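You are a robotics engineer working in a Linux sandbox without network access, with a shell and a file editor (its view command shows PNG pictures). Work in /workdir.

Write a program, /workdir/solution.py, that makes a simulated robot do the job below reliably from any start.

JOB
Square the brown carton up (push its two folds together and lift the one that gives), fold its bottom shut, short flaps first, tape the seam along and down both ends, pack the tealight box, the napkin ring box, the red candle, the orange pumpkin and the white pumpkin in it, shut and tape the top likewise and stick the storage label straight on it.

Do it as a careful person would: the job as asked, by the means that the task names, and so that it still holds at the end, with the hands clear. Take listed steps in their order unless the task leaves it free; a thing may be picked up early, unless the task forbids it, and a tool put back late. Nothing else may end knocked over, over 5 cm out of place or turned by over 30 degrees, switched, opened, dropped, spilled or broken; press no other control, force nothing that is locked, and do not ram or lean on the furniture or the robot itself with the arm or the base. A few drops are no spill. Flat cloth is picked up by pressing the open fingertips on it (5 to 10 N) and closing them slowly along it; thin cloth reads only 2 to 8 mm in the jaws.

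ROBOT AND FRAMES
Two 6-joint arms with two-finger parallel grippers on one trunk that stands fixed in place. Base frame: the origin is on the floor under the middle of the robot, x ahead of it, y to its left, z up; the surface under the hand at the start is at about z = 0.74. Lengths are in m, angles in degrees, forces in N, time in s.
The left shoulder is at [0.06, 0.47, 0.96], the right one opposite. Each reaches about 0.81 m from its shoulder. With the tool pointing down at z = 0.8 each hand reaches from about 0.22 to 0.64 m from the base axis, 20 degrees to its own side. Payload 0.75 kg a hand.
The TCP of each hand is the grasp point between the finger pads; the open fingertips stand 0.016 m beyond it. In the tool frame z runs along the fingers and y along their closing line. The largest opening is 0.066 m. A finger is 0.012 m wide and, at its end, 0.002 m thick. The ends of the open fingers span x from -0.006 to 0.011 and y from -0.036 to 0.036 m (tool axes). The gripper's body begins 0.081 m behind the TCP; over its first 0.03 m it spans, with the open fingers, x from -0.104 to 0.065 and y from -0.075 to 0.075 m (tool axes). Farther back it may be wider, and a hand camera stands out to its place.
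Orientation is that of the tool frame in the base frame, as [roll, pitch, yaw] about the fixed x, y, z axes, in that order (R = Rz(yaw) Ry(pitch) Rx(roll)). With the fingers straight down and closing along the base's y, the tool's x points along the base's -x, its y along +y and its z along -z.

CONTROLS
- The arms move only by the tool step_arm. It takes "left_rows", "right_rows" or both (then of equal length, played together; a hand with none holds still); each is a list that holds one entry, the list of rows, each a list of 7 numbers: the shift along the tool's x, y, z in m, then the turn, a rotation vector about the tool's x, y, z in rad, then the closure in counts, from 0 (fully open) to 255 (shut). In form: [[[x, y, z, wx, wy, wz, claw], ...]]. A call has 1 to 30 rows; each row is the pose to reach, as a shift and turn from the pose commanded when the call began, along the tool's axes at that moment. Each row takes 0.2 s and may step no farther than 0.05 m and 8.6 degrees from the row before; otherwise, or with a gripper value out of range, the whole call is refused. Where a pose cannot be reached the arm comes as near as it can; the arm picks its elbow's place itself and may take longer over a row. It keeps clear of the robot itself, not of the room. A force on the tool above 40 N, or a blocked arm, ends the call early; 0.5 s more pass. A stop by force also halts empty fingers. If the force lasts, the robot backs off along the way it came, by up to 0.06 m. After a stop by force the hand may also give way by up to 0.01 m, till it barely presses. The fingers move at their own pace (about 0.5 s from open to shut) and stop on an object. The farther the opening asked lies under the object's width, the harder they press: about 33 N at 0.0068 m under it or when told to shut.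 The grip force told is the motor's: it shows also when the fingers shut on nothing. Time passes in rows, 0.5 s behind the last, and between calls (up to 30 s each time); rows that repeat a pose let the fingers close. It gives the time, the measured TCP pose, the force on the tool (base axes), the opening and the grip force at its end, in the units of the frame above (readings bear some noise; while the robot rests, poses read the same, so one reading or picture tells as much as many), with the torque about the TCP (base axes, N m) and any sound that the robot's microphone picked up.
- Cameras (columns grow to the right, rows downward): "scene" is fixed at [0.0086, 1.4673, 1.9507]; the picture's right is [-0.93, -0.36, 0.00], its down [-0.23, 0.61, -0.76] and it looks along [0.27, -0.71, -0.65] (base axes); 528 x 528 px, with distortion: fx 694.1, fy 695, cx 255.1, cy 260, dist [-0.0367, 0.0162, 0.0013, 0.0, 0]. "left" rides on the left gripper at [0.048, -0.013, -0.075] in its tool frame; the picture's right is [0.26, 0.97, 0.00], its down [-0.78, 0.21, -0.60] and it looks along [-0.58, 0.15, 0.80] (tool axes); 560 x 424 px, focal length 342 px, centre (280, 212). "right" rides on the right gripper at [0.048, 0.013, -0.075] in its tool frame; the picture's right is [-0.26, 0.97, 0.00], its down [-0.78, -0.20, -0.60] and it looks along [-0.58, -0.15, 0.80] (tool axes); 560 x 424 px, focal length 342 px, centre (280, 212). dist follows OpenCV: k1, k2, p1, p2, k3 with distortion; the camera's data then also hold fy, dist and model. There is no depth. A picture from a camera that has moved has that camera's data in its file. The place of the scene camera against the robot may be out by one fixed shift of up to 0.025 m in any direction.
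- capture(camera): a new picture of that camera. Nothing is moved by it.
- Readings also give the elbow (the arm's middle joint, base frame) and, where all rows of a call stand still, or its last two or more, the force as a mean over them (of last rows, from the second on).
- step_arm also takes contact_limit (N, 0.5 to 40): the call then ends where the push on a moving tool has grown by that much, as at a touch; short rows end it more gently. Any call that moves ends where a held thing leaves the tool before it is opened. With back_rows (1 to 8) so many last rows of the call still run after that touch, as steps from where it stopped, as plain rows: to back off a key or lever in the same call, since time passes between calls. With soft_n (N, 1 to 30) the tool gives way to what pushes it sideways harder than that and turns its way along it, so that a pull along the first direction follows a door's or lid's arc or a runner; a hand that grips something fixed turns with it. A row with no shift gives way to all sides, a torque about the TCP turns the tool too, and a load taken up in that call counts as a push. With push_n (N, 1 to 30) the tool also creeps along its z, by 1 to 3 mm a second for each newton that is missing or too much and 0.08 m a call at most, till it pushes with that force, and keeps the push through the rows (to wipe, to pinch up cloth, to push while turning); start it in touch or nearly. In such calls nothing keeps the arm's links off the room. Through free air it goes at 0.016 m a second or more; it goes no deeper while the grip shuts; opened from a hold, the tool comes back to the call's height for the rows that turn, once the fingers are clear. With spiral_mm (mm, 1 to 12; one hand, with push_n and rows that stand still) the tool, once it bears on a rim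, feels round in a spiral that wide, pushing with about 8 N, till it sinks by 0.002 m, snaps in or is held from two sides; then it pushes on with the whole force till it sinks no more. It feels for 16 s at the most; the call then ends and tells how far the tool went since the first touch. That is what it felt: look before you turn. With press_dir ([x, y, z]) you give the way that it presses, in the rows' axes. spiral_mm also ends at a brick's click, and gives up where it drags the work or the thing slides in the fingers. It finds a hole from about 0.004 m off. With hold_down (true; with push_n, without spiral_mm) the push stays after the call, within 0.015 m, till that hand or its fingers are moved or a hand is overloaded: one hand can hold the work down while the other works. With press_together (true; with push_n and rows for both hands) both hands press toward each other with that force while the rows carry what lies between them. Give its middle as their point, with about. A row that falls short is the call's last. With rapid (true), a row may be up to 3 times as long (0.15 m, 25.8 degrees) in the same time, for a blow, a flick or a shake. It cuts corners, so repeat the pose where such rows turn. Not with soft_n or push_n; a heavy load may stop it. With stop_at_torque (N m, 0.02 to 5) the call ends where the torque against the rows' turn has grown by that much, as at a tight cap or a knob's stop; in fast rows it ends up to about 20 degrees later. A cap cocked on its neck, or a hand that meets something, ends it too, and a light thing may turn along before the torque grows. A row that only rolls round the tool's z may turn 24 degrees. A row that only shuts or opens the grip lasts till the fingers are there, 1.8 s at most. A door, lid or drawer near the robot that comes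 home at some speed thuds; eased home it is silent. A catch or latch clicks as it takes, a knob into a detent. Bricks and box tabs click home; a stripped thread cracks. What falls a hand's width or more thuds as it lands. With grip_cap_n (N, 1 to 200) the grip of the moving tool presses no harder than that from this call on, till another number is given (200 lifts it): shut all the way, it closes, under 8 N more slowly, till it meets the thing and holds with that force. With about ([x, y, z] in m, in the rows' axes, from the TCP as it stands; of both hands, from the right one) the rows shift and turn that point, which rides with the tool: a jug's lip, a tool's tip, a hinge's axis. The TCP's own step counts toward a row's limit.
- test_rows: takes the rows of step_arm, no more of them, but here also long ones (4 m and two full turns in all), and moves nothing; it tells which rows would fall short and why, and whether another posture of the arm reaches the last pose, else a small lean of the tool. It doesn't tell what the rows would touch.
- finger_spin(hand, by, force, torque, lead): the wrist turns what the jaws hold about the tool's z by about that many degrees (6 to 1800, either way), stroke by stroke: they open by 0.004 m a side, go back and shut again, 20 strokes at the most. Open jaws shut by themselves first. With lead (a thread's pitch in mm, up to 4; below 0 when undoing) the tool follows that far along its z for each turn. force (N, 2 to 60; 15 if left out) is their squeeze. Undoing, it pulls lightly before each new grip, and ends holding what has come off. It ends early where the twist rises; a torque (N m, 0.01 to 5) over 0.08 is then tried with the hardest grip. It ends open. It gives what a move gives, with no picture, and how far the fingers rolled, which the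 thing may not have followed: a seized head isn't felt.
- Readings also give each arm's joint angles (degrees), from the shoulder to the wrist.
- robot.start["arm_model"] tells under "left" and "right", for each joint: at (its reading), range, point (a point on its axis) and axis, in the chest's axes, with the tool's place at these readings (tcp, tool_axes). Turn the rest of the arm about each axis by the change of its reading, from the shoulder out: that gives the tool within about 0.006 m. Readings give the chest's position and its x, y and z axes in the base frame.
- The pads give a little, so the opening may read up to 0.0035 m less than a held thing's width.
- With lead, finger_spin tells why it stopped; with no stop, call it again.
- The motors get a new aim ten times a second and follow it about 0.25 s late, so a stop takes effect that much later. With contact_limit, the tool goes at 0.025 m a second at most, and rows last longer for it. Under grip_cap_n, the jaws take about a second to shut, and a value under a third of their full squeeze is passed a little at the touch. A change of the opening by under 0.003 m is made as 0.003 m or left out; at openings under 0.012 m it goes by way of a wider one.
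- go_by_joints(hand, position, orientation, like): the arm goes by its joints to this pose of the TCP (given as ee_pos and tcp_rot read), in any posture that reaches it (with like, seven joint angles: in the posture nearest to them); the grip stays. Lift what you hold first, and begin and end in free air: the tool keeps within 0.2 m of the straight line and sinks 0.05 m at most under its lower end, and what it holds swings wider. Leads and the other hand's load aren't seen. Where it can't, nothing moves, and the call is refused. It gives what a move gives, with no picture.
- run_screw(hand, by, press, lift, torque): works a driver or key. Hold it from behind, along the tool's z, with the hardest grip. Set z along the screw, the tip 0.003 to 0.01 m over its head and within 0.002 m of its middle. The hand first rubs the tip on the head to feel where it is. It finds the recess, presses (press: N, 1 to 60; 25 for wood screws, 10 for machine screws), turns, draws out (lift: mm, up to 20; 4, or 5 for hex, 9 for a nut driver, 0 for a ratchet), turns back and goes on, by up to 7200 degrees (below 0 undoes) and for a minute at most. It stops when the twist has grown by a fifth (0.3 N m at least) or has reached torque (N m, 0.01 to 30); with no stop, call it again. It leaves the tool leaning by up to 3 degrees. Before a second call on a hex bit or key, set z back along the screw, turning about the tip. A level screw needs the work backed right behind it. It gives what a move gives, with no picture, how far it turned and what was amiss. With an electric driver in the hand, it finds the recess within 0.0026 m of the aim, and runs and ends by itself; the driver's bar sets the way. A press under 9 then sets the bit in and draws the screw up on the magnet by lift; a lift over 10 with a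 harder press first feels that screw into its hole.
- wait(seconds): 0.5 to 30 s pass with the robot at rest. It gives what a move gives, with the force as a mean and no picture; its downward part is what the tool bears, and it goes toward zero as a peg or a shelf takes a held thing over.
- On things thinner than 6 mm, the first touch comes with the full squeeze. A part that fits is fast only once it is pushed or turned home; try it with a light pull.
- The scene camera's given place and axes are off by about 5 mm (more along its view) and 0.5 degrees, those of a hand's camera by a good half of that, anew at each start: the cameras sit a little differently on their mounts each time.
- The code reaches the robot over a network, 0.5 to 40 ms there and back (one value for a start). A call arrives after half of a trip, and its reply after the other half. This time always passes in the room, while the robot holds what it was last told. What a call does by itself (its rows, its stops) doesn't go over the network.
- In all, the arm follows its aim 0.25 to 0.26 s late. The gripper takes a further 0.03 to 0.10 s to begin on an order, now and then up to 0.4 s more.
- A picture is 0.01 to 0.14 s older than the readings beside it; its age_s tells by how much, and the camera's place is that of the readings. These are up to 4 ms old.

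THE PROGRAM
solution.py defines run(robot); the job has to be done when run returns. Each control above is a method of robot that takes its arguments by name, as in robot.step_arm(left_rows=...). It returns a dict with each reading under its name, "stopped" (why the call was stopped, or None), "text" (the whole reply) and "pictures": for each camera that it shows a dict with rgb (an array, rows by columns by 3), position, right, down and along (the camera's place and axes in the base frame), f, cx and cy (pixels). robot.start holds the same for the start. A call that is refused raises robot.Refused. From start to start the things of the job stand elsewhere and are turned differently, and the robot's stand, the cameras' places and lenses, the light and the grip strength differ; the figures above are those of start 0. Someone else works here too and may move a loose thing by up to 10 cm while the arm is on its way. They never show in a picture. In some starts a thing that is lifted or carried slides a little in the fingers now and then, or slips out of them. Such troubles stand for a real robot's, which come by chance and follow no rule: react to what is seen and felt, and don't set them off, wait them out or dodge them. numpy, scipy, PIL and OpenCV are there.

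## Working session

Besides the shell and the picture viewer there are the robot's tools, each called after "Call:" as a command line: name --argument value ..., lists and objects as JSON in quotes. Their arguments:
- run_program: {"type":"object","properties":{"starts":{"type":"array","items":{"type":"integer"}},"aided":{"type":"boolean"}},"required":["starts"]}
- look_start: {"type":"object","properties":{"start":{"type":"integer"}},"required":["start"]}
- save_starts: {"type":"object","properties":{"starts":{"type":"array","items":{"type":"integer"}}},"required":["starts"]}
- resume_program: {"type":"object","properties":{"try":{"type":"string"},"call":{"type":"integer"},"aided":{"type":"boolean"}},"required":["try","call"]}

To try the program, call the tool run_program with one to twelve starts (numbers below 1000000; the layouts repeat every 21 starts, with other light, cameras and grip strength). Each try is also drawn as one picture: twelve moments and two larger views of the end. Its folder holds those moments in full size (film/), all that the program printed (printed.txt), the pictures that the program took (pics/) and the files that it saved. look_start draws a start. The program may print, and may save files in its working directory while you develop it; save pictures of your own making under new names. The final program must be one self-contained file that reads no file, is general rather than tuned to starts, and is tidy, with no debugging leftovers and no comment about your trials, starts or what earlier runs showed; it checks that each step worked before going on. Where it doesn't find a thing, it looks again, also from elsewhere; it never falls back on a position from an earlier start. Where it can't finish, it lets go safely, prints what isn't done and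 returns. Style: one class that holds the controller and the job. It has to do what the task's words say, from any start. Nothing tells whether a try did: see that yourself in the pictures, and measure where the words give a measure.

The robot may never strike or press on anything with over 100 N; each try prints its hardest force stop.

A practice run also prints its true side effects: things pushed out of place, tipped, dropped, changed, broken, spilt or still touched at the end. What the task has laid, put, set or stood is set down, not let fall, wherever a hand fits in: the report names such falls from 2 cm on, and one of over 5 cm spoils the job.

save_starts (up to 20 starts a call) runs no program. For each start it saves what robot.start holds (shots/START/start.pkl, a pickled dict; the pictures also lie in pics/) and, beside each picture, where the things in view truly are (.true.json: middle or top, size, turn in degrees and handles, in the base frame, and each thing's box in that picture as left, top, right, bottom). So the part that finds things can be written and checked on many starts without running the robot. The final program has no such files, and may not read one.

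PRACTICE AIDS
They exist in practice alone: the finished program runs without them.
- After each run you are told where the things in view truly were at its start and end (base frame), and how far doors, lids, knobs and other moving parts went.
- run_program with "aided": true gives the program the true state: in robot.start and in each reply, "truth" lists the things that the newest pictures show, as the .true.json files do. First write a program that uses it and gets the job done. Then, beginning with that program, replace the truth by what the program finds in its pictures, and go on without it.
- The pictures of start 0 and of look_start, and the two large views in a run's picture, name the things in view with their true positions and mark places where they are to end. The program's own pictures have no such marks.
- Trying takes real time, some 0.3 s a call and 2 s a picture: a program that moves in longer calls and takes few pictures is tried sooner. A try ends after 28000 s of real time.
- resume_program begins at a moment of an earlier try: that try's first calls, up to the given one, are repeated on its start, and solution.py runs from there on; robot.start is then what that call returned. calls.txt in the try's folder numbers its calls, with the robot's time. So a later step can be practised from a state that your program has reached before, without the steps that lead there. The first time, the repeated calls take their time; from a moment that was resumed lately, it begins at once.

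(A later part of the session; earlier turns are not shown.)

```bash
cd /workdir; cat src/15_plan.py src/90_job.py
```

```text
    # ---------------------------------------------------------------- planning moves

    def room(self, *without):
        """Solids of the furniture, the loose things and the carton, but for those named."""
        solids = [] if "table" in without else [block(np.eye(4), [0, -1, 0], [1.2, 1, TABLE])]
        solids += [block(np.eye(4), [-0.3, -0.6, 0], [0.17 + self.berth, 0.6, 0.835 + self.berth]), *self.fixtures]
        for name, frame in self.things.items():
            if name not in without:
                solids += thing_solids(name, frame)
        return solids + ([] if "carton" in without or not self.carton else carton_solids(self.carton) + self.contents())

    def contents(self):
        """Solids of the items in the carton."""
        return [solid for name, frame in self.packed.items() for solid in thing_solids(name, self.carton.frame @ frame)]

    def margin(self, hand, q, solids, width=0.066):
        """How far an arm, its hand and what it holds keep from solids in a posture."""
        arm = self.arms[hand]
        joints, tool = arm_chain(hand, q + arm.offsets)[0], self.tool_at(hand, q)
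        points = [apply(tool, HAND_POINTS), apply(tool, finger_points(width))]
        if arm.holds:
            points += [apply(frame, block_points(-half, half, 0.025) if len(half) == 3 else lathe([half, half * [1, -1]]))
                       for frame, half in thing_solids(arm.holds, tool @ arm.grip)]
        upper_arm = pose((joints[1] + joints[2]) / 2, aim(joints[2] - joints[1], X + Y)), np.array([0.05, 0.15])
        return min(clearance(np.vstack(points), [*solids, upper_arm]), clearance(np.linspace(joints[2], joints[3], 12), solids, 0.095) - 0.045)

    def route(self, hand, target):
        """Postures by way of which an arm gets to a target posture clear of everything, and without holding the gun flat.

        Ways are grown at random from both ends till two of them can be joined.
        """
        armed = self.arms[hand].holds == GUN
        ends = np.array([self.arms[hand].goal, target])
        behind = block(pose([0.69, 0.1, TABLE], turn(Y, 38)), [0, -0.45, 0.12], [0.2, 0.45, 0.45])
        groups = [self.room(), self.arm_solids(OTHER[hand]), [behind]]
        margins = np.array([[self.margin(hand, q, solids) for q in ends] for solids in groups])
        steepest = max(0.4, *[abs(self.tool_at(hand, q)[2, 2]) for q in ends]) + 0.03 if armed else 1

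        def is_clear(q):
            gain = 0.04 * 0.99 ** tried * np.linalg.norm((ends - q) * SWEEP, axis=1)
            return abs(self.tool_at(hand, q)[2, 2]) <= steepest and all(
                self.margin(hand, q, solids) > min(0.03, *(near + gain)) - 0.004 for solids, near in zip(groups, margins))

        def is_open(start, end):
            return all(map(is_clear, self.dice.permutation(stages([start, end], 0.4))))

        def step_from(q):
            if self.dice.uniform() < 0.3:
                up, back = self.dice.uniform(0, 0.16), self.dice.uniform(0, 0.07) * self.dice.integers(2)
                return nearest_posture(hand, pose(up * Z) @ arm_chain(hand, q)[2] @ pose(-back * Z), q)[0]
            high = ends[self.dice.integers(2, size=6), range(6)]
            high[:3] = high[0] * self.dice.uniform(0.3, 1), *np.radians([-25, 115 if armed else 80])
            if armed:
                high[3:5] = np.copysign((1.5, 0.38), high[3:5])
            return q + min(1, self.dice.uniform(0, min(1.5, 0.2 + tried / 20))) * (self.dice.normal(high, min(0.4, tried / 300)) - q)

        ways = [[ends[0]]], [[ends[1]]]
        for tried in range(1200):
            own, others = ways[tried % 2], ways[1 - tried % 2]
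            way = own[int(len(own) * self.dice.uniform() ** 2)]
            if tried:
                way = [*way, step_from(way[-1])]
                if not (in_range(way[-1], 0.01) and way[-1][2] > 0.25 and is_open(*way[-2:])):
                    continue
                own.append(way)
            for other in sorted(others, key=lambda other: np.linalg.norm((other[-1] - way[-1]) * SWEEP))[:3]:
                if is_open(way[-1], other[-1]):
                    route = other + way[::-1] if tried % 2 else way + other[::-1]
                    if tried > 100: self.say("route", hand, tried, len(route), margins.ravel())
                    return self.straighten(hand, route, is_open)[1:]
        raise Unfinished(f"the {hand} arm finds no free way")

    def straighten(self, hand, route, is_open):
        """Cut a route's corners; what the hand holds is to go a short way, low and over the table."""
        arm = self.arms[hand]

        def effort(way):
            places = np.array([apply(self.tool_at(hand, q), arm.point / 2) for q in (way[0], *stages(way, 1))])
            risks = 1 + 4 * (places[1:, 2] - TABLE) + 40 * np.maximum(self.table_edge + 0.12 - places[1:, 0], 0)
            return np.linalg.norm(np.diff(places, axis=0), axis=1) @ risks + 0.03 * np.abs(np.diff(way, axis=0)).sum()

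        for _ in range(6 if arm.holds else 1):
            for k in range(len(route) - 2, 0, -1):
                if is_open(route[k - 1], route[k + 1]):
                    del route[k]
                    continue
                for _ in range(25 if arm.holds else 0):
                    toward = route[k - 1] + self.dice.uniform(size=6) * (route[k + 1] - route[k - 1]) - route[k]
                    way = [route[k - 1], self.dice.normal(route[k] + self.dice.uniform(size=6) ** 3 * toward, 0.08), route[k + 1]]
                    if in_range(way[1], 0.01) and effort(way) < effort(route[k - 1:k + 2]) and is_open(*way[:2]) and is_open(*way[1:]):
                        route[k] = way[1]
        return route

    def travel(self, hand, q):
        """Bring an arm to a posture, setting out anew if its wrist sticks on the way."""
        for last in (False, False, True):
            try:
                self.swing(**{hand: self.route(hand, q)})
                break
            except Unfinished as trouble:
                if last or "out of reach" not in str(trouble):
                    raise
        if not self.arms[hand].pinned:
            self.jump(hand, q)

    def follow(self, hand, q, path):
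        """Postures along a path of poses, beginning with q at the first; None if the arm cannot follow."""
        try:
            return self.track({hand: q}, {hand: path}, 0.15, 50, 0.03)[hand]
        except Unfinished:
            return None

    def best(self, hand, path_of, options, solids, width=0.066, enough=0.015, onward=False):
        """The option whose path a hand can follow with most room, the earlier ones being preferred.

        Gives the option, the posture to begin in and the room; None if there is no path to follow.
        With onward, the hand is to go straight to the path from where it is.
        """
        best, top = None, -np.inf
        for rank, option in enumerate(options):
            liking = -0.005 * rank / len(options)
            if top > enough + liking - 1e-4:
                break
            path = path_of(*option)
            if not all(self.postures(hand, tool) for tool in path):
                continue
            for q in (self.follow(hand, self.arms[hand].goal, path[:1]) or [])[-1:] if onward else self.postures(hand, path[0]):
                chain = self.follow(hand, q, path)
                if chain:
                    room = min(self.margin(hand, step, solids, width) for step in chain)
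                    straight = max(0, 0.3 - min(abs(step[4]) for step in chain))
                    merit = min(room, enough) + liking - straight / 40 - 1e-6 * np.abs(q - self.arms[hand].goal).sum()
                    if merit > top:
                        best, top = SimpleNamespace(option=option, path=path, posture=q, room=room), merit
        return best

    def can(self, *choices):
        """Whether there is room for the best of some choices."""
        found = self.best(*choices)
        return found is not None and found.room > -0.004

    def plan(self, hand, path_of, options=((),), solids=(), width=0.066, onward=False):
        """Like best, where the job cannot go on without a path."""
        found = self.best(hand, path_of, options, solids, width, onward=onward)
        if found is None or found.room < -0.012:
            raise Unfinished(f"the {hand} hand has no {'room' if found else 'reach'} for its {path_of.__name__}")
        self.say("plan", hand, path_of.__name__, [o for o in found.option if np.ndim(o) < 2], round(found.room * 1e3), *(np.degrees([self.arms[hand].goal, found.posture]).round().astype(int) if getattr(self, "verbose", 0) else ()))
        return found

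    def begin(self, hand, path_of, options=((),), solids=(), width=0.066):
        """Plan a path and bring the hand to its beginning."""
        found = self.plan(hand, path_of, options, solids, width)
        self.travel(hand, found.posture)
        return found

    def rest(self, *hands):
        for hand in hands:
            self.travel(hand, np.radians(GUN_REST if self.arms[hand].holds == GUN else REST))

    def aim_camera(self, hand, target, bearing=0, slope=55, distance=0.35):
        """Bring a hand's camera to face a target, from a bearing beside the way to its shoulder."""
        arm = self.arms[hand]
        home = unit((SHOULDER[hand] - target) * [1, 1, 0])
        solids = self.room() + self.arm_solids(OTHER[hand])
        choices = []
        for aside, lower, farther, roll in itertools.product((0, -20, 20, -40, 40), (0, -12, 12), (0, 0.06), range(0, 360, 45)):
            way = turn(Z, bearing + aside) @ turn(np.cross(home, Z), slope - lower) @ home
            tool = pose(target + (distance + farther) * way, aim(-way, home) @ turn(Z, roll)) @ inverse(arm.mount)
            choices += [(np.abs(q - arm.goal).sum() + abs(aside) / 8 + abs(lower) / 6 + 30 * farther, q)
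                        for q in self.postures(hand, tool, 0.1)]
        for _, q in sorted(choices, key=lambda choice: choice[0]):
            if self.margin(hand, q, solids) > 0.035:
                return self.travel(hand, q)
        raise Unfinished(f"the {hand} camera cannot be brought to face {np.round(target, 2)}")

    def view_of(self, hand, target, *where):
        """A picture of a target, past fingers that are open unless they hold something."""
        self.aim_camera(hand, target, *where)
        if self.arms[hand].claw != OPEN and not self.arms[hand].holds:
            self.claw(**{hand: OPEN})
        self.pause(0.5)
        return self.look(hand)

    # ---------------------------------------------------------------- the job

    def take_stock(self, views=None):
        """Calibrate the arms and find everything on the table."""
        views = views or self.survey()
        self.balance_colours(views)
        self.table_edge = self.find_table_edge(views)
        carton, quality = self.fit_carton(views, lying_carton(self.spot_flat_carton(views), 2), 0.004, 1, 0, 0)
        self.report_carton(carton, quality, [])
        self.carton, self.things = carton, {}
        for name in [name for name in (GUN, LABEL, *ITEMS) if not self.recognise(name, views)]:
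            self.locate("left" if name in ITEMS else "right", name)
        self.fixtures.append(block(self.things[LABEL], [-0.034, -0.061, -0.075], [0.086, 0.061, 0]))

    def seal(self):
        """Tape the seam, put the gun back and check the tape."""
        if self.gun_out and not self.arms["right"].holds:
            self.tidy_gun()
        if not self.taped:
            self.tape_seam()
        if self.gun_out:
            self.return_gun()
        self.check_tape()

    def back_off(self, hand):
        """Draw a hand away from whatever it is close to."""
        arm = self.arms[hand]
        solids = self.room() + self.arm_solids(OTHER[hand])
        for _ in range(3):
            if self.margin(hand, arm.goal, solids, arm.width) > 0.02:
                return
            ways = [-self.goal(hand)[:3, 2], *[unit(way) for way in itertools.product((0, -1, 1), (0, -1, 1), (1, 0)) if any(way)]]
            chains = [self.follow(hand, arm.goal, [self.shifted(hand, far * way) for far in np.linspace(0.008, 0.048, 6)]) for way in ways]
            self.play({hand: max(filter(None, chains), default=[arm.goal],
                                 key=lambda chain: sum(self.margin(hand, q, solids, arm.width) for q in chain))})

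    def recover(self):
        """After a trouble: stop pushing, note what has left the hands, and bring them to rest."""
        self.relax()
        self.pause(3)
        for hand, arm in self.arms.items():
            if arm.holds and arm.width < HELD_WIDTH.get(arm.holds, ITEM_WIDTH)[0]:
                self.release(hand)
            elif not arm.holds and arm.claw == SHUT:
                self.claw(3, 200, **{hand: closure(0.03)})
        for hand in HANDS:
            self.back_off(hand)
        self.rest("left")
        self.draw_in_gun()
        self.rest("right")

    def attempt(self, step, *details):
        """Do a step, beginning it anew after a trouble; tell whether it got done."""
        self.berth = 0.0
        for self.troubles in range(TRIES):
            try:
                if self.troubles:
                    self.recover()
                step(*details)
                return True
            except (Unfinished, self.robot.Refused) as trouble:
                self.complain(trouble)
        return False

    def complain(self, trouble):
        print(f"Trouble: {trouble}.")

    def let_go(self):
        """Set down what the hands still hold, and bring them to rest."""
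        self.recover()
        if self.arms["right"].holds == GUN:
            self.return_gun()
        for hand, arm in self.arms.items():
            if arm.holds:
                self.set_down(hand)
        self.rest(*HANDS)

    def work(self):
        def shut(end):
            return [(f"fold the {end}'s short flaps", self.fold_short_flaps), (f"fold the {end}'s long flaps", self.fold_long_flaps),
                    (f"tape the {end} and put the gun back", self.seal)]

        steps = [("find the things", self.take_stock), ("clear the way", self.clear_way), ("square the carton up", self.square_up),
                 ("stand it bottom up", self.stand_up), *shut("bottom"), ("lay it down", self.lay_down), ("set it upright", self.set_upright),
                 *[(f"pack the {name}", self.pack, name) for name in ITEMS], *shut("top"), ("lay the label on", self.lay_label),
                 ("press the label on", self.smooth_label), ("bring the hands clear", self.rest, *HANDS)]
        while steps and self.attempt(*steps[0][1:]):
            steps.pop(0)
        if steps:
            self.attempt(self.let_go)
            print("Not done: " + "; ".join(step[0] for step in steps) + ".")
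        else:
            print("The carton is packed, taped and labelled.")


def run(robot):
    CartonPacker(robot).work()
```

```bash
cd /workdir; cat src/40_carton.py
```

```text
    # ---------------------------------------------------------------- the carton

    def see_carton(self, hands=HANDS, **doubts):
        """Look at the carton from several sides and bring its state up to date, also trying what a trouble may have made of it."""
        def best_of(states, bonus=0.0, **others):
            fits = [self.fit_carton(views, state, **{**doubts, **others}) for state in states]
            return max(fits, key=lambda fit: fit[1] + bonus * (fit is fits[0]))

        def moved(state, dx, dy, yaw):
            return altered(state, frame=pose(state.frame[:3, 3] + [dx, dy, 0], turn(Z, yaw) @ state.frame[:3, :3]))

        def seen_from(*bearings):
            return [self.view_of(hand, self.carton.frame[:3, 3] + 0.02 * Z, bearing, 50, 0.37) for hand, bearing in zip(hands, bearings)]

        states, shifts = [self.carton, *self.guesses], np.linspace(-0.09, 0.09, 5)
        views = seen_from(-35, 25)
        carton, quality = best_of(states[:1])
        if quality < GOOD_FIT or self.guesses:
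            views += seen_from(40, -25)
            carton, quality = best_of(states, 0.02)
        for yaw in (0, 18, -18):
            if quality < (FAIR_FIT if yaw else GOOD_FIT):
                carton, quality = best_of([carton, *[moved(*change, yaw) for change in itertools.product(states, shifts, shifts)]],
                                          0.04, shift=0.018, yaw=8)
        for flap in np.eye(4) if self.troubles and np.max(doubts.get("flaps", 5)) > 4 else ():
            carton = best_of([carton, *[altered(carton, upper=np.where(flap, angle, carton.upper)) for angle in range(0, 100, 15)]],
                             shift=0.002, yaw=0.5, flaps=1 + 5 * flap)[0]
        carton, quality = best_of([carton], shift=0.003, yaw=1)
        self.report_carton(carton, quality, views)
        if quality < FAIR_FIT:
            raise Unfinished("the carton is not as it should be")
        self.carton, self.guesses = carton, []
        return views

    def check_carton(self, *hands):
        """Make sure, from where the hands have got to, that the carton has not been moved meanwhile."""
        self.settle(*hands)
        views = [self.look(hand) for hand in hands]
        carton, quality = self.fit_carton(views, self.carton, 0.006, 1.5, 0, 2)
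        self.say("check", hands, "q%.2f" % quality, (carton.frame - self.carton.frame)[:3, 3].round(3) * 1e3)
        if self.troubles < 2 and (quality < 0.15 or gap(carton.frame, self.carton.frame)[0] > 0.012):
            raise Unfinished("the carton is not where it was")

    def lies(self):
        """Whether the carton lies on its side."""
        return self.carton.frame[2, 2] < 0.5

    def floor(self):
        """Frame on the table under the lower wall of the lying carton."""
        return self.carton.frame @ inverse(lying_carton(np.eye(4), self.carton.skew + 90).frame)

    @staticmethod
    def at_fold(floor, hand, point, lean=0):
        """Pose of a hand at a fold.

        The left bears on it with both fingertips; the right with one, while the other lies on top and sets its height.
        """
        rotation = turn(X, -24 - lean) @ aim(-Z, X) if hand == "left" else turn(X, 12 + lean) @ aim(-Z, Y)
        return floor @ at_tip(point, rotation, FOLD_TIP[hand])

    def plan_folds(self, floor):
        """Where along its folds the hands have most room to take the flat carton: that place, and their plans."""
        def reach_down(hand, along):
            return [self.at_fold(floor, hand, [along, FOLD[hand] - SIDE[hand] * 0.011, height]) for height in (0.1, 0)]

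        found = []
        for along in (0, 0.02, -0.02, 0.04, -0.04):
            plans = {hand: self.best(hand, reach_down, [(hand, along * share)], self.room("table", "carton"), FOLD_JAWS[hand])
                     for hand, share in zip(HANDS, (0.4, 1))}
            if all(plans.values()):
                found.append((min(0.008, *[plan.room for plan in plans.values()]) - abs(along) / 20, plans))
        return max(found, key=lambda entry: entry[0], default=(-1, None))

    def make_room(self):
        """Slide the flat carton a little if there is no room for the fingers beside its folds."""
        floor = self.floor()
        if self.plan_folds(floor)[0] > 0.001:
            return
        outline = block_points([-0.142, FOLD["right"], 0.01], [0.142, FOLD["left"], 0.01], 0.02)
        best = (-np.inf, None)
        for dx, dy, yaw in itertools.product((0, -0.03, 0.03), np.arange(-0.06, 0.061, 0.02), (0, -12, 12)):
            moved = floor @ pose([dx, dy - 0.085, 0], turn(Z, yaw)) @ pose([0, 0.085, 0])
            effort = (np.hypot(dx, dy) + abs(yaw) / 300) / 25
            if (0.008 - effort > best[0] and apply(moved, -0.085 * Y)[0] > self.table_edge + 0.1
                    and clearance(apply(moved, outline), self.room("table", "carton")) > 0.004):
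                best = max(best, (self.plan_folds(moved)[0] - effort, moved), key=lambda entry: entry[0])
        if best[0] < self.plan_folds(floor)[0]:
            return

        def slide(hand, lean):
            spot = np.array([0, -0.085 - 0.14 * SIDE[hand], 0.012])
            jaws = unit(np.cross(apply(inverse(floor), SHOULDER[hand]) - spot, Z))
            touch = at_tip(spot, turn(jaws, -lean) @ aim(-Z, jaws))
            return [pose(0.06 * Z) @ floor @ touch, floor @ touch, best[1] @ touch, pose(0.06 * Z) @ best[1] @ touch]

        paths = {hand: self.begin(hand, slide, [(hand, lean) for lean in (25, 40, 55)], self.room("table", "carton")).path
                 for hand in HANDS}
        for stage, force in ((1, 0), (1, 5), (2, 5), (2, 0), (3, 0)):
            self.move(0.04, pushes={hand: -force * Z for hand in HANDS}, **{hand: paths[hand][stage] for hand in HANDS})
        self.carton = lying_carton(best[1], 2)
        self.see_carton(skew=0, flaps=0)

    def square_up(self):
        """Push the folds together and lift the right one, then lead that one on past square, so that the walls stay square."""
        self.see_carton(skew=3 + 5 * bool(self.guesses), flaps=0)
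        opened = self.carton.skew + 90
        if opened > 70:
            return
        if opened < 8:
            self.make_room()
        floor = self.floor()
        plans = self.plan_folds(floor)[1]
        if not plans:
            raise Unfinished("the carton's folds are out of reach")
        level, inset = {hand: 0.003 for hand in HANDS}, 0.0
        inward = np.interp(floor[1, 3], [0.02, 0.16, 0.22, 0.35], [0.03, 0.17, 0.17, 0.3])

        def place(hand, y, z, lean=0):
            return self.at_fold(floor, hand, [plans[hand].option[1], y + SIDE[hand] * inset, level[hand] + z], lean)

        def beside(out, left, right):
            fold = -0.12 * Y - turn(X, -opened * (opened > 8)) @ [0, 0.17, 0]
            return {"left": place("left", FOLD["left"] + out, left), "right": place("right", fold[1] - out, fold[2] + right)}

        def squeeze(force, down=0.0):
            return {hand: SIDE[hand] * force * floor[:3, 1] - down * (hand == "left") * Z for hand in HANDS}

        def slack():
            meant, found = (np.subtract(*[apply(tool(hand), FOLD_TIP[hand]) for hand in HANDS]) for tool in (self.goal, self.tool))
            return np.linalg.norm(meant @ floor[:3, 1:3]) - np.linalg.norm(found @ floor[:3, 1:3])

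        def bent(opening, tilt=0):
            corner = -np.interp(opening + tilt, [42, 104], [0.12, 0.12 + inward]) * Y
            left = corner + turn(X, tilt) @ [0, 0.24, 0] + np.interp(opening, [42, 55], [0, 0.005]) * Z
            right = corner - turn(X, tilt - opening) @ [0, 0.171, 0] + 0.001 * Z
            return {"left": place("left", *left[1:], max(tilt / 3, opening - tilt - 62)),
                    "right": place("right", *right[1:], np.interp(opening, [0, 42, 55, 75], [0, 7, 7, 18]))}

        def bend(force, *stations):
            self.move(0.05, pushes=squeeze(force, np.interp(stations[-1][0], [20, 42, 55], [6, 3, 0])),
                      **{hand: [bent(*station)[hand] for station in stations] for hand in HANDS})
            self.st(f"bend {slack() * 1e3:.0f}")
            if not -0.014 < slack() < 0.02:
                raise Unfinished("the carton's fold " + ("slips from the fingers" if slack() > 0 else "does not give"))

        def lead(force, *openings):
            self.move(0.05, pushes={"right": -force * Z}, right=[pose(-0.004 * Z) @ bent(opening)["right"] for opening in openings])
            self.st(f"lead {openings[-1]}")

        for hand in HANDS:
            self.arms[hand].point, self.arms[hand].claw = FOLD_TIP[hand], closure(FOLD_JAWS[hand])
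            self.travel(hand, plans[hand].posture)
        self.check_carton(*HANDS)
        self.guesses = [lying_carton(floor @ pose(-np.interp(angle, [10, 40], [0, inward]) * Y), angle) for angle in range(2, 90, 14)]
        self.move(0.08, exact=True, **beside(0.011, 0.014, 0.017))
        feeling = HANDS if opened < 8 else ["left"]
        self.feel(-Z, 0.04, *feeling)
        level.update({hand: self.tip(hand)[2] - floor[2, 3] for hand in feeling})
        self.say("level", level); self.st("felt")
        self.move(0.02, **beside(0.011, 0.002, 0.003))
        self.move(0.02, **beside(0.0, 0.002, 0.003))
        for _ in range(2):
            self.move(0.01, pushes=squeeze(4, 5), **beside(0.0, 0.0, 0.003))
            inset += slack() / 2
            self.st(f"pinch {inset * 1e3:.1f}")
        if inset > 0.014:
            raise Unfinished("the fingers miss the carton's folds")
        for force, opening in ((4, 9), (8, 9), (12, 9), (12, 13), (9, 20), (6, 30), (4, 42)):
            if opening > opened:
                bend(force, [opening], [opening])
        bend(3, [max(55, opened)], (max(62, opened), 10), (75, 16))
        bend(2, (90, 14), (108, 11))
        self.press(right=-8 * Z)
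        self.st("pressed")
        self.move(0.03, pushes={"left": 0 * Z}, left=self.shifted("left", floor[:3, :3] @ [0, 0.02, 0.005]))
        self.st("left off")
        self.move(left=self.shifted("left", floor[:3, :3] @ [0, 0.12, 0.06]))
        lead(7, 110)
        lead(4, 120, 129)
        self.pause(7)
        lead(2, 120, 110, 97)
        lead(0, 88)
        self.move(right=self.shifted("right", floor[:3, :3] @ [0, -0.08, 0.04]))
        self.claw(1, right=OPEN)
        self.carton = lying_carton(floor @ pose(-inward * Y), 88)
        self.see_carton(skew=8, flaps=0)
        if abs(self.carton.skew) > 20:
            raise Unfinished("the carton does not stay square")

    def awkwardness(self, foot, *works):
        """How badly the carton stands on a place for clearing things and for the hands' reach, above all at some kinds of work."""
        beyond = [(np.linalg.norm(apply(foot, wrist) - SHOULDER[hand]) - reach) * (weight if kind in works else 0.1)
                  for kind, (hand, wrist, reach, weight) in FAR_WRISTS.items()]
        beyond += [1.5 * (0.045 - clearance(apply(foot, FOOTPRINT), self.room("table", "carton"))),
                   max(self.table_edge + 0.115, 0.35) - foot[0, 3]]
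        if "taping" in works and self.packed and self.weak_grip:
            beyond.append(0.215 - apply(foot, LOW_RAIL)[0])
        yaw = np.degrees(np.arctan2(foot[1, 0], foot[0, 0]))
        return np.linalg.norm([*np.maximum(beyond, 0), (yaw - 35) / 1000, *(WORK_PLACE - foot[:2, 3]) / 30])

    def work_place(self, *works):
        """The best place on the table for the carton to stand on."""
        def foot(place):
            return pose([*place[:2], TABLE], turn(Z, place[2]))

        best = np.array([*WORK_PLACE, 35])
        for step in (5, 3, 2, 1, 0.5):
            around = best + np.array(list(itertools.product((0, -step, step), repeat=3))) * [0.01, 0.01, 2]
            best = min(around, key=lambda place: self.awkwardness(foot(place), *works))
        self.say("work place", *best, self.awkwardness(foot(best), *works), "".join(w[0] for w in works))
        return foot(best)

    def arrange(self, *works):
        """Move the standing carton if there is a clearly better place for some kinds of work."""
        height = self.carton.frame[2, 3] - TABLE
        place = self.work_place(*works)
        gain = self.awkwardness(pose(-height * Z) @ self.carton.frame, *works) - self.awkwardness(place, *works)
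        self.say("gain", works[0], gain)
        if gain > (0.008 if self.troubles else 0.03):
            if self.arms["right"].holds == GUN:
                self.return_gun()
            if self.carry_carton([place @ pose(height * Z, turn(Z, yaw)) for yaw in (0, -4, -8)], (0, -0.025, -0.045), height + 0.012, -0.003):
                self.see_carton(skew=1, flaps=2)

    def carry_carton(self, ends, asides=(0.02, 0.035, 0.05, 0.005), height=0.195, room=-0.012):
        """Clamp the carton by its end walls and set it down in that one of some poses which leaves the hands most room.

        Tells whether there is room at all. The fingertips meet the walls nearly end on, for only their pads grip card.
        """
        start = self.carton.frame
        higher = pose(max(0, TABLE + 0.088 - start[2, 3]) * Z)

        def way(end):
            lifted, over = [pose((TABLE + height - frame[2, 3]) * Z) @ frame for frame in (start, end)]
            return [start, lifted, blend(lifted, over, 0.5), over, pose(0.012 * Z) @ end, pose(-0.001 * Z) @ end]

        def clamp(hand, end, aside, roll, lean):
            wall = inverse(start) @ higher @ wall_frame(self.carton, 2 + int(SIDE[hand]))
            touch = wall @ at_tip([CARD / 2, SIDE[hand] * aside, 0], turn(X, roll) @ turn(Y, lean) @ aim(-X, Y))
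            return [start @ touch @ pose(-0.02 * Z), *[frame @ touch for frame in way(end)], end @ touch @ pose(-0.02 * Z)]

        def choices(hand, end, aside):
            return hand, clamp, list(itertools.product([hand], [end], [aside], range(-180, 180, 15), (9, -5))), self.room("carton")

        best, paths = (room,), {}
        for rank, choice in enumerate(itertools.product(ends, asides)):
            if best[0] < 0.006 - rank / 8000:
                plans = [self.best(*choices(hand, *choice)) for hand in HANDS]
                best = max(best, (min(plan.room if plan else -1 for plan in plans) - rank / 8000, *choice), key=lambda entry: entry[0])
        if len(best) == 1:
            return False
        end, frames = best[1], way(best[1])

        def squeeze(frame, force):
            return {hand: SIDE[hand] * force * frame[:3, 1] for hand in HANDS}

        for hand in HANDS:
            self.arms[hand].point, self.arms[hand].claw = TIP * Z, OPEN
            paths[hand] = self.begin(*choices(hand, *best[1:])).path
        self.check_carton(*HANDS)
        self.move(0.04, **{hand: paths[hand][1] for hand in HANDS})
        self.guesses = [altered(self.carton, frame=end)]
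        self.press(**squeeze(start, 5.5))
        for stage, frame in enumerate(frames[1:], 2):
            self.st("carry")
            if abs(np.linalg.norm(self.tip("left") - self.tip("right")) - 2 * HALF[1] - CARD) > 0.015:
                raise Unfinished("the carton is not between the hands")
            self.move(0.06, 30, pushes=squeeze(frame, 5.5), **{hand: paths[hand][stage] for hand in HANDS})
        self.carton = self.guesses.pop()
        self.press(**squeeze(end, 0))
        self.move(0.05, **{hand: paths[hand][-1] for hand in HANDS})
        self.st("down")
        return True

    def stand_up(self):
        """Stand the lying carton at the work place with its bottom up."""
        if self.troubles:
            self.see_carton(skew=8, flaps=0)
        place = self.work_place("folding", "taping") @ pose((CREASE[0] + FLAP) * Z)
        if self.lies() and not self.carry_carton([place @ pose(rotation=turn(Z, yaw)) for yaw in (0, -3, -6, -9)]):
            raise Unfinished("the hands have no room to stand the carton up")

    def lay_down(self):
        """Lay the carton on its side again, so that the left hand can take it by a flap."""
        self.see_carton(skew=1, flaps=0)
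        if self.lies():
            return
        self.arrange("folding")
        place, things = self.work_place(*FAR_WRISTS), self.room("table", "carton")
        outline = block_points([-0.07, -END, -CREASE[0] - FLAP], [-0.07, END, TOP], 0.02)
        ends = [pose([max(self.table_edge + 0.045, 0.3) + x, place[1, 3] + y, TABLE + HALF[0] + CARD / 2], turn(Z, yaw) @ turn(Y, -90))
                for x, y, yaw in itertools.product((0, 0.03), (0, 0.03, -0.03, 0.06), (16, 22, 28))]
        if not self.carry_carton([end for end in ends if clearance(apply(end, outline), things) > 0.008
                                  and self.can(*self.ways_upright(pose(0.012 * X) @ end, place))]):
            raise Unfinished("the hands have no room to lay the carton down")

    def ways_upright(self, start, place):
        """The choices for taking the lying carton by its uppermost flap and setting it on a place."""
        flap = flap_frame(carton_at(np.eye(4), self.carton.skew), 0, 0, -1)
        end = place @ pose(TOP * Z, turn(Y, 180))
        over = end @ pose([-0.04, 0, -0.06])
        frames = [start, pose(0.03 * Z) @ blend(start, over, 0.25), over, end @ pose([-0.004, 0, -0.008]), end]

        def pinch(along, slant, jaws):
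            grip = flap @ at_tip([0, -along, FLAP - 0.022], turn(X, slant) @ aim(-Z, jaws * X))
            return [start @ grip @ pose(-0.05 * Z), *[frame @ grip for frame in frames], end @ grip @ pose(-0.05 * Z)]

        spots = [(0, 30), (0.03, 33), (0.06, 33), (0.035, 42)]
        return "left", pinch, [(*spot, jaws) for spot in spots for jaws in (-1, 1)], self.room("carton")

    def set_upright(self):
        """Set the lying carton on its taped bottom."""
        self.see_carton(skew=0, flaps=0)
        if not self.lies():
            return
        place = self.work_place(*FAR_WRISTS)
        path = self.begin(*self.ways_upright(self.carton.frame, place)).path
        self.check_carton("left")
        self.guesses = [carton_at(place @ pose(TOP * Z), lower=(90, 90, 90, 90))]
        self.move(0.06, exact=True, left=path[1])
        self.claw(6, 22, left=SHUT)
        self.st("pinched")
        if self.arms["left"].width < 0.001:
            raise Unfinished("the fingers miss the carton's flap")
        for tool in path[2:-1]:
            self.move(0.06, 30, left=tool)
            self.st("upright")
        self.settle("left")
        self.carton = self.guesses.pop()
        self.claw(3, 200, left=OPEN)
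        self.move(left=path[-1])
        self.see_carton(skew=1)

    def fold_short_flaps(self):
        """Fold both short flaps at once, well past level, so that they stay nearly shut."""
        self.see_carton(skew=6)
        self.arrange("folding", "taping")
        square = carton_at(self.carton.frame @ pose(rotation=turn(Z, self.carton.skew / 2)))
        first = self.carton.upper[1::2].min()
        angles = [first - 12, *np.linspace(first, 121, 7)]

        def flap(hand, angle):
            return flap_frame(square, 2 + int(SIDE[hand]), angle)

        def fold(hand, flattest):
            path = [at_tip(apply(flap(hand, angle), [np.interp(angle, [60, 110], [0.003, 0.0055]), 0, np.interp(angle, [60, 133], [0.06, 0.045])]),
                           flap(hand, 0)[:3, :3] @ turn(Y, np.interp(angle, [95 - flattest, 60, 90, 133], [flattest, 35, 30, 22])) @ aim(-Z, -Y))
                    for angle in angles]
            return [path[0] @ pose(-0.015 * Z), *path, pose(0.1 * Z) @ path[-1] @ pose(rotation=turn(Y, -15))]

        paths = {}
        for hand in HANDS:
            self.arms[hand].point, self.arms[hand].claw = TIP * Z, OPEN
            paths[hand] = self.begin(hand, fold, [(hand, flattest) for flattest in (82, 76, 70, 64)]).path
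        self.check_carton(*HANDS)
        self.move(0.08, exact=True, **{hand: paths[hand][1] for hand in HANDS})
        for stage, angle in enumerate(angles[1:], 2):
            self.move(0.045, pushes={hand: -min((angle - first) / 9, 4) * flap(hand, angle)[:3, 0] for hand in HANDS},
                      **{hand: paths[hand][stage] for hand in HANDS})
            self.st(f"short {angle:.0f}")
        self.pause(9)
        self.move(0.08, pushes={hand: 0 * Z for hand in HANDS}, **{hand: paths[hand][-1] for hand in HANDS})
        self.carton = carton_at(square.frame, 0, (0, 78, 0, 78), self.carton.lower)
        self.see_carton(flaps=(3, 10, 3, 10))
        if self.carton.upper[1::2].min() < 65:
            raise Unfinished("the short flaps do not stay down")

    def fold_long_flaps(self):
        """Hold the short flaps down with one hand and fold the long ones over them by pressing on their corners."""
        if self.troubles:
            self.see_carton(skew=1)
            self.arrange("folding", "taping")
        carton = self.carton

        def wedge(lean):
            return [carton.frame @ at_tip([x, 0, CREASE[1] + z], turn(X, lean) @ turn(Y, tilt) @ aim(-Z, Y))
                    for x, z, tilt in ((-0.03, 0.125, -35), (0.002, 0.06, -18), (0.002, 0.03, -12), (0.002, -0.015, -10))]

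        def on_corner(hand, side, skew, angle, above=0.0):
            end, aside = -SIDE[hand], -0.002 * side
            corner = apply(inverse(carton.frame) @ flap_frame(carton, side, angle), FLAP * Z) + [aside, 0.118 * end, above + 0.002]
            return carton.frame @ at_tip(corner, turn(Z, skew) @ turn(X, 18 * end) @ aim(-end * Y, -end * Z), FINGER_BACK * [1, end, 1])

        def press(hand, side, skew):
            first = carton.upper[side]
            path = [on_corner(hand, side, skew, *stage) for stage in ((first, 0.04), (first,), (60,), (89,), (70,), (55,), (55, 0.035))]
            return [*path, path[-1] @ pose(-0.07 * Z)]

        def prepare(hand, side):
            self.arms[hand].claw, self.arms[hand].point = 250, FINGER_BACK * [1, -SIDE[hand], 1]
            plans[hand] = self.begin(hand, press, [(hand, side, skew) for skew in (0, -15, 15, -30, 30)], self.room("carton"), 0)
            self.move(0.08, exact=True, **{hand: on_corner(*plans[hand].option, carton.upper[side], 0.008)})

        def fold(hand, *angles):
            side = plans[hand].option[1]
            for angle in [angle for angle in angles if angle > carton.upper[side] - 8]:
                short = (self.tool(hand) - self.goal(hand))[2, 3]
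                force = np.clip(200 * short - self.arms[hand].push[2], 4, 9) + 3 * (angle > 85) if angle > 30 else 5
                self.move(0.035, pushes={hand: -force * Z}, **{hand: on_corner(*plans[hand].option, angle)})
                carton.upper[side] = angle
                self.st(f"long {angle} {force:.1f}")

        def leave(hand):
            self.move(0.06, pushes={hand: 0 * Z}, **{hand: plans[hand].path[-4:-2]})
            self.move(**{hand: plans[hand].path[-2:]})

        leans, plans = [(lean,) for lean in (0, 4, -4)], {}
        second = "right" if self.best("right", wedge, leans, ()) else "left"
        first = OTHER[second]
        self.arms[second].point, self.arms[second].claw = TIP * Z, OPEN
        hold = self.begin(second, wedge, leans).path
        self.check_carton(second)
        prepare(first, 0)
        self.move(0.08, exact=True, **{second: hold[1:3]})
        self.move(0.04, **{second: hold[3]})
        fold(first, 0, 15, 30, 45)
        self.claw(**{second: closure(0.036)})
        self.move(0.08, **{second: hold[2::-1]})
        fold(first, 56, 67, 78, 89)
        prepare(second, 2)
        fold(second, 0, 15, 30, 36)
        leave(first)
        fold(second, 45, 56, 67, 78, 89)
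        self.pause(14)
        leave(second)
        for arm in self.arms.values():
            arm.point, arm.claw = TIP * Z, OPEN
        carton.upper[:] = 52, 88, 52, 88
        self.see_carton(skew=1, flaps=(10, 2, 10, 2))
        if self.carton.upper[::2].min() < 35:
            raise Unfinished("the long flaps do not stay folded")
```

```bash
cd /workdir; sed -n 120,192p src/10_ctrl.py; cat src/35_things.py src/60_pack.py
```

```text
GUN, LABEL = "tape gun", "label"
ROLL = lathe([(0.0535, -0.024), (0.0535, 0.024)], (0.137, 0.027))
PUMPKIN = lathe([(0.021, -0.019), (0.026, -0.011), (0.027, -0.002), (0.0245, 0.009), (0.016, 0.018)])
SHAPES = {"tealight box": [(("green",), corners((-0.041, -0.021, -0.018), (0.041, 0.021, 0.018)))],
          "napkin ring box": [(("blue",), corners((-0.045, -0.0225, -0.02), (0.045, 0.0225, 0.02)))],
          "red candle": [(("red",), lathe([(0.024, -0.019), (0.024, 0.019)]))],
          "orange pumpkin": [(("orange",), PUMPKIN)],
          "white pumpkin": [(("white",), PUMPKIN)],
          LABEL: [(("white",), corners((-0.057, -0.038, 0), (0.057, 0.038, 0)))],
          GUN: [(("red",), corners((-0.047, -0.0105, -0.014), (0.081, 0.0105, 0.014))),
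                (("red",), lathe([(0.037, 0.024)], (0.137, 0.027))),
                (("red", "orange"), ROLL)]}
PLATE = np.array([(x, y, -0.029) for x, y in ((0.059, -0.015), (0.19, -0.029), (0.238, -0.041), (0.245, -0.03), (0.162, 0.046), (0.059, 0.046))])
GUN_FROM_BELOW = [((), PLATE), (("red",), corners((-0.047, -0.0105, -0.014), (0.059, 0.0105, 0.014))),
                  (("red", "orange"), ROLL[ROLL[:, 1] > 0.05])]
REST_HEIGHT = {"tealight box": 0.018, "napkin ring box": 0.02, "red candle": 0.019, "orange pumpkin": 0.019,
               "white pumpkin": 0.019, LABEL: 0.075, GUN: 0.029}
ITEMS = ("tealight box", "napkin ring box", "red candle", "orange pumpkin", "white pumpkin")
SEARCH = 50
DROOP = 12
ROUND = ("red candle", "orange pumpkin", "white pumpkin")
ROLLER, ROLLER_RADIUS = np.array([0.2405, -0.035, 0.0]), 0.012
GUN_GRIP = pose([0.0655, 0, 0.012], aim(-Z, -Y))
GUN_MASS, GUN_MIDDLE = 0.5, (0.128, 0.01, 0)
GUN_LIES = [pose(height * Z, turn(Y, -slope) @ turn(X, roll))
            for height, slope, roll in ((0.029, 0, 0), (0.022, 0, 180), (0.0165, 7, 90), (0.027, 21, -90))]
GUN_TURNS = list(itertools.product((68, 60), (0, -15, -30, 15, -45, 35, -70, 60, -100), (0, 3, 5, 7, 9, 11)))

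# Taping: the roller's run along the seam and its press there, its heights on an end wall, and the spots to be covered.
SEAM, TOP_PRESS = (-0.1, 0.114), 7.0
END_SPOTS = np.array([0.014, 0.033, 0.052])
TAPE_SPOTS = [*[(np.array([0, -END, z]), -Y) for z in (0.008, 0.028, 0.048)],
              *[(np.array([0, y, TOP]), Z) for y in np.linspace(-0.109, 0.109, 12)],
              *[(np.array([0, END, z]), Y) for z in (0.048, 0.028, 0.008)]]

# Between which openings the jaws hold a thing.
HELD_WIDTH, ITEM_WIDTH = {GUN: (0.017, 0.027), LABEL: (-0.002, 0.004)}, (0.034, 0.06)

# How well a thing's colours have to match its shape, at the least.
LEAST_MATCH = {GUN: 0.9, LABEL: 0.15, "white pumpkin": 0.25}


def colour_kinds(picture):
    """How surely each pixel of a picture, in logs against the table, is of each kind of colour."""
    red, green, blue = np.moveaxis(picture, -1, 0)
    fits = {}
    for name, samples in COLOURS.items():
        distance = [(red - green - r) ** 2 + (blue - green - b) ** 2 + (green - np.clip(green, dark, light)) ** 2 for r, b, dark, light in samples]
        fits[name] = np.exp(-np.min(distance, axis=0) / 0.015) + 1e-30
    total = sum(fits.values())
    return {name: (fit / total).astype(np.float32) for name, fit in fits.items()}


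def shown_parts(name, frame):
    """The coloured parts of a thing that show as it lies."""
    return GUN_FROM_BELOW if name == GUN and frame[2, 2] < -0.95 else SHAPES[name]


def thing_solids(name, frame):
    """Solids round a loose thing."""
    solids = []
    for _, points in SHAPES[name]:
        middle, half = block(frame, points.min(0), points.max(0))
        solids.append((middle, half if len(points) == 8 else half[1:]))
    if name == GUN:
        solids[1] = block(frame, [0.17, -0.03, -0.028], [0.225, 0.02, 0.025])
        solids.append((frame @ pose([0.236, -0.026, 0]), np.array([0.021, 0.028])))
    return solids


class CartonPacker:
    """Drives the two arms through the job."""


    # ---------------------------------------------------------------- taking things

    def resting(self, name, frame):
        """Where a thing comes to rest under a frame: on the table, or on the carton's floor."""
        frame = pose([*frame[:2, 3], TABLE + REST_HEIGHT[name]], aim(Z, np.copysign(1, frame[2, 2]) * frame[:3, 1]))
        return pose(FLOOR * self.inside(frame) * Z) @ frame

    def recognise(self, name, views, near=None, within=0.13):
        """Note where a thing lies, if the views show it clearly."""
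        fits = []
        for lie in GUN_LIES if name == GUN and self.gun_out else [pose(REST_HEIGHT[name] * Z)]:
            frame, match = self.spot(name, views, lie, near, within)
            frame = pose(FLOOR * self.inside(frame) * Z) @ frame
            if lie[2, 2] < 1:
                frame = self.fit_thing(name, views, frame, (*(0.011 - 0.01 * np.abs(lie[2, :3])), 0.06, 0.12, 0.12))[0]
            frame, quality = self.fit_thing(name, views, frame)
            self.report_thing(name, frame, match, quality)
            if match > LEAST_MATCH.get(name, 0.4) and quality > (0.35 if self.inside(frame) or self.gun_out else 0.25):
                fits.append((match ** 2 * quality, frame))
        if fits:
            self.things[name] = max(fits, key=lambda fit: fit[0])[1]
        return bool(fits)

    def locate(self, hand, name):
        """Look for a thing where it was last seen, then from other sides, then all over the table."""
        last, views = self.things.get(name), []
        for where in ((0, 62, 0.3), (35, 55, 0.38), (-35, 55, 0.38)) if last is not None else ():
            views.append(self.view_of(hand, apply(last, 0.085 * X * (name == GUN)), *where))
            if self.recognise(name, views, last):
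                return
        self.rest(OTHER[hand])
        for x, y in ((0.35, 0.15), (0.58, 0.15), (0.58, 0.4), (0.58, 0.65), (0.35, 0.65), (0.35, 0.4)):
            views.append(self.view_of(hand, np.array([x, -SIDE[hand] * y, TABLE]), 0, 62, 0.4))
        if not self.recognise(name, views):
            raise Unfinished(f"the {name} is not to be seen")

    def come_to(self, hand, name, approach):
        """Find a thing and approach it, again if it has moved meanwhile; gives the plan that approach() made."""
        quality = 0
        for _ in range(4):
            if quality < GOOD_FIT:
                self.locate(hand, name)
            plan = approach()
            self.settle(hand)
            view, last = self.look(hand), self.things[name]
            frame, quality = self.fit_thing(name, [view], last)
            ray = (frame - view.frame)[:3, 3]
            frame[:3, 3] += ray * (last - frame)[2, 3] / ray[2]
            self.report_thing(name, frame, 0, quality)
            if quality > 0.18 and gap(frame, last)[0] < 0.008:
                return plan
            self.things[name] = frame
        raise Unfinished(f"the {name} does not stay where it is seen")

    def grasp(self, hand, name, force, widest=None):
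        """Shut a hand on a thing."""
        arm, widths = self.arms[hand], HELD_WIDTH.get(name, ITEM_WIDTH)
        self.claw(6, force, **{hand: SHUT})
        self.say("grasp", name, arm.width, self.reply[f"{hand}_finger_force"])
        if not widths[0] < arm.width < (widest or widths[1]):
            self.claw(**{hand: OPEN})
            raise Unfinished(f"the fingers miss the {name}")
        arm.holds, arm.grip = name, inverse(self.tool(hand)) @ self.things.pop(name)

    def release(self, hand, width=0.066):
        """Open a hand, and note where what it held now lies."""
        arm = self.arms[hand]
        self.things[arm.holds] = self.resting(arm.holds, self.tool(hand) @ arm.grip)
        arm.holds, arm.load, arm.point = None, None, TIP * Z
        self.claw(3, 200, **{hand: closure(width)})

    def set_down(self, hand):
        """Lay what a hand holds on a free part of the table."""
        arm = self.arms[hand]

        def lower(x, y, yaw):
            place = pose([x, -SIDE[hand] * y, TABLE + 0.023], turn(Z, yaw) @ turn(Y, 55 * (arm.holds == LABEL)))
            return [pose(height * Z) @ place @ inverse(arm.grip) for height in (0.1, 0.03 * (arm.holds == LABEL))]

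        spots = itertools.product((0.45, 0.37, 0.53), (0.35, 0.45, 0.25, 0.15), range(0, 360, 45))
        path = self.begin(hand, lower, list(spots), self.room("table")).path
        self.move(0.06, **{hand: path[1]})
        self.release(hand)
        self.move(**{hand: path[0]})

    # ---------------------------------------------------------------- packing

    @staticmethod
    def item_grip(pitch, yaw, tilt=0):
        """Tool pose about an item's middle: pitched about the jaws' line, and tilted along it."""
        side = turn(Z, yaw) @ turn(Y, tilt)
        return pose(side @ Z * (0.007 + abs(tilt) / 3000), side @ turn(X, -pitch) @ aim(-Z, X))

    def inside(self, frame):
        """Whether a thing lies within the carton's walls."""
        return (np.abs(apply(inverse(self.carton.frame), frame[:3, 3])) < (*HALF, CREASE[0])).all()

    def ways_in(self, name, grip):
        """The choices for lowering an item, held with a grip, into the carton.

        The hand leans across the carton, so that its rail stays in the middle while its fingers reach one of two rows.
        """
        points, half = apply(grip, SHAPES[name][0][1]), SHAPES[name][0][1].max(0)
        outline = [point * [1, 1, 0] for point in block_points(-half, half) if name not in ROUND or np.hypot(*point[:2]) < half[0] + 0.001]
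        packed = self.contents()
        walls = [block(frame, -half, half + 0.2 * X) for frame, half in carton_solids(self.carton)[:8]]

        def held(row, pitch):
            return turn(Y, -23 * row) @ turn(X, -pitch) @ aim(-Z, X)

        def lower(level, row, y, pitch):
            rotation = held(row, pitch)
            bottom = FLOOR + 0.002 + level - CREASE[0] - (points @ rotation.T)[:, 2].min()
            return [self.carton.frame @ pose([0.035 * row, along, z], turned) for along, z, turned in (
                (min(y, 0), 0.19, held(row, 35)), (y, 0.1, rotation), (y, bottom + 0.02, rotation), (y, bottom, rotation))]

        def choices(places):
            free = [(level, row, y) for level, row, y in places if clearance(
                apply(self.carton.frame @ pose([0.045 * row, y, level - 0.026], turn(Z, 90)), outline), packed) > -0.004]
            return "left", lower, [(*place, pitch) for place in free for pitch in (0, 10, 20, 25, 30, -6)
                                   if (held(place[1], pitch) @ grip[:3, 2])[2] > (0.86 if name in ROUND else 0.91)], packed + walls, 0.056

        usual = choices([(0, 1, y) for y in (0.06, 0.004, -0.054, -0.062)] if name in ROUND else [(0, -1, y) for y in (0.048, -0.05)])
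        return usual if usual[2] else choices(itertools.product((0, 0.04), (-1, 1), np.arange(-0.07, 0.061, 0.01)))

    def ways_to_take(self, name):
        """The choices for taking an item squarely, with a grip that also fits into the carton."""
        def take(*angles):
            grip = self.things[name] @ self.item_grip(*angles)
            return [grip @ pose(-0.06 * Z), grip, pose(0.06 * Z) @ grip]

        plans = {pitch: self.best(*self.ways_in(name, inverse(self.item_grip(pitch, 90)))) for pitch in (0, 10, 20, 30, 40)}
        most = max(plan.room if plan else -1 for plan in plans.values())
        if most < -0.012:
            raise Unfinished(f"no free place for the {name} is within reach")
        pitches = [pitch for pitch, plan in plans.items() if plan and plan.room > min(most, 0) - 0.003]
        yaws = range(0, 360, 20) if name in ROUND else (90, -90)
        return "left", take, list(itertools.product(pitches, yaws)), self.room("table", name)

    def take_item(self, name, ways):
        """Grip an item in one of the ways that ways(name) gives, and tell the rest of that path."""
        self.arms["left"].claw, self.arms["left"].point = OPEN, TIP * Z
        path = self.come_to("left", name, lambda: self.begin(*ways(name))).path
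        self.move(0.06, exact=True, left=path[1])
        self.grasp("left", name, 11)
        return path[2:]

    def ways_to_shift(self, name):
        """The choices for moving an item to a free spot near the left arm.

        A box that can only be gripped askew is not lifted, but turned on the table to point more toward that arm.
        """
        start, solids = self.things[name], self.room("table", name)
        spots = [np.array([x, y, start[2, 3]]) for x in np.arange(self.table_edge + 0.07, 0.64, 0.03) for y in np.arange(0.17, 0.55, 0.03)]
        spots = [spot for spot in spots if np.linalg.norm(spot - SHOULDER["left"]) < 0.61 and clearance(spot[None], solids, 0.1) > 0.06]
        spots.sort(key=lambda spot: abs(np.linalg.norm(spot - start[:3, 3]) - 0.08))

        def shift(angles, spot=start[:3, 3], lift=0.001, yaw=0):
            grip = start @ self.item_grip(*angles)
            end = pose(spot, turn(Z, yaw)) @ pose(-start[:3, 3]) @ grip
            return [grip @ pose(-0.06 * Z), grip, pose(lift * Z) @ grip, pose(lift * Z) @ end, end]

        def askew(angles):
            return np.hypot(angles[1] % 180 - 90, angles[2]) * (name not in ROUND)

        def turned(angles, share):
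            home = apply(inverse(start @ pose(rotation=turn(Z, angles[1] + 90))), SHOULDER["left"])
            return angles, start[:3, 3], 0.001, share * np.degrees(np.arctan(home[1] / home[0]))

        grips = itertools.product((0, 20, 30, 40), range(0, 360, 10), (0,) if name in ROUND else (0, 12, -12, 22, -22, 26, -26))
        grips = sorted((grip for grip in grips if askew(grip) < 40), key=askew)
        square = self.best("left", shift, [(grip,) for grip in grips if askew(grip) < 13], solids)
        if square and square.room > -0.008:
            return "left", shift, [(*square.option, spot, lift) for lift in (0.048, 0.002) for spot in spots[:10]], solids
        return "left", shift, [turned(grip, share) for shares in ((0.85, 0.5), (0.2,)) for grip in grips for share in shares], solids

    def shift_item(self, name):
        self.move(0.08, exact=True, left=self.take_item(name, self.ways_to_shift))
        self.release("left")
        self.move(left=self.goal("left") @ pose(-0.06 * Z))

    def clear_way(self):
        """Bring items aside that the standing carton would cut off from the left hand."""
        if self.arms["left"].holds:
            self.set_down("left")
        for name in 2 * ITEMS:
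            way = np.linspace(SHOULDER["left"][:2], self.things[name][:2, 3])
            if np.linalg.norm(way - WORK_PLACE, axis=1).min() < 0.16:
                self.shift_item(name)

    def look_inside(self, name, near, within):
        """Look down into the open carton, bring its place up to date and tell whether an item shows in it, if only in the shade."""
        view = self.view_of("left", apply(self.carton.frame, -0.04 * Z), 0, 80, 0.36)
        carton, quality = self.fit_carton([view], self.carton, 0.005, 2, 0, 2)
        self.report_carton(carton, quality, [view])
        if quality < FAIR_FIT or gap(carton.frame, self.carton.frame)[0] > 0.004:
            self.see_carton(("left", "left"), skew=0)
        return any(self.recognise(name, [picture], near, within) and self.inside(self.things[name])
                   for picture in (view, altered(view, rgb=cv2.convertScaleAbs(view.rgb, alpha=2.2), tints=None)))

    def watch_carton(self):
        """Station the right hand where it has the carton in view and is out of the left one's way."""
        self.aim_camera("right", self.carton.frame[:3, 3] + 0.06 * Z, 10, 45, 0.46)

    def pack(self, name):
        """Take an item from the table and set it down in a free place in the carton."""
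        arm = self.arms["left"]
        if arm.holds and (self.troubles > 1 or not self.can(*self.ways_in(name, arm.grip))):
            self.set_down("left")
        if not arm.holds:
            if self.troubles and self.look_inside(name, self.carton.frame, 0.14):
                return self.note_packed(name)
            self.arrange("packing")
            self.watch_carton()
            for _ in range(3):
                if self.can(*self.ways_to_take(name)):
                    break
                self.shift_item(name)
            self.move(0.08, left=self.take_item(name, self.ways_to_take))
        else:
            self.see_carton(("right", "right"), skew=0)
            self.watch_carton()
        plan = self.begin(*self.ways_in(name, arm.grip))
        path, row = plan.path, plan.option[1]
        self.check_carton("right")
        for tool in path[1:]:
            self.settle("left")
            self.move(0.07, 30, left=tool)
            self.st("in", "l")
            if self.tool("left")[2, 3] > tool[2, 3] + 0.012:
                raise Unfinished(f"the {name} does not go down into the carton")
        if arm.width < ITEM_WIDTH[0]:
            raise Unfinished(f"the {name} is no longer in the hand")
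        self.release("left", min(arm.width + 0.013, 0.064))
        self.things[name] = pose(0.008 * row * self.carton.frame[:3, 0]) @ self.things[name]
        self.move(0.08, 30, left=path[-2::-1])
        self.look_inside(name, self.things[name], 0.025)
        self.note_packed(name)

    def note_packed(self, name):
        self.packed[name] = inverse(self.carton.frame) @ self.things.pop(name)
```

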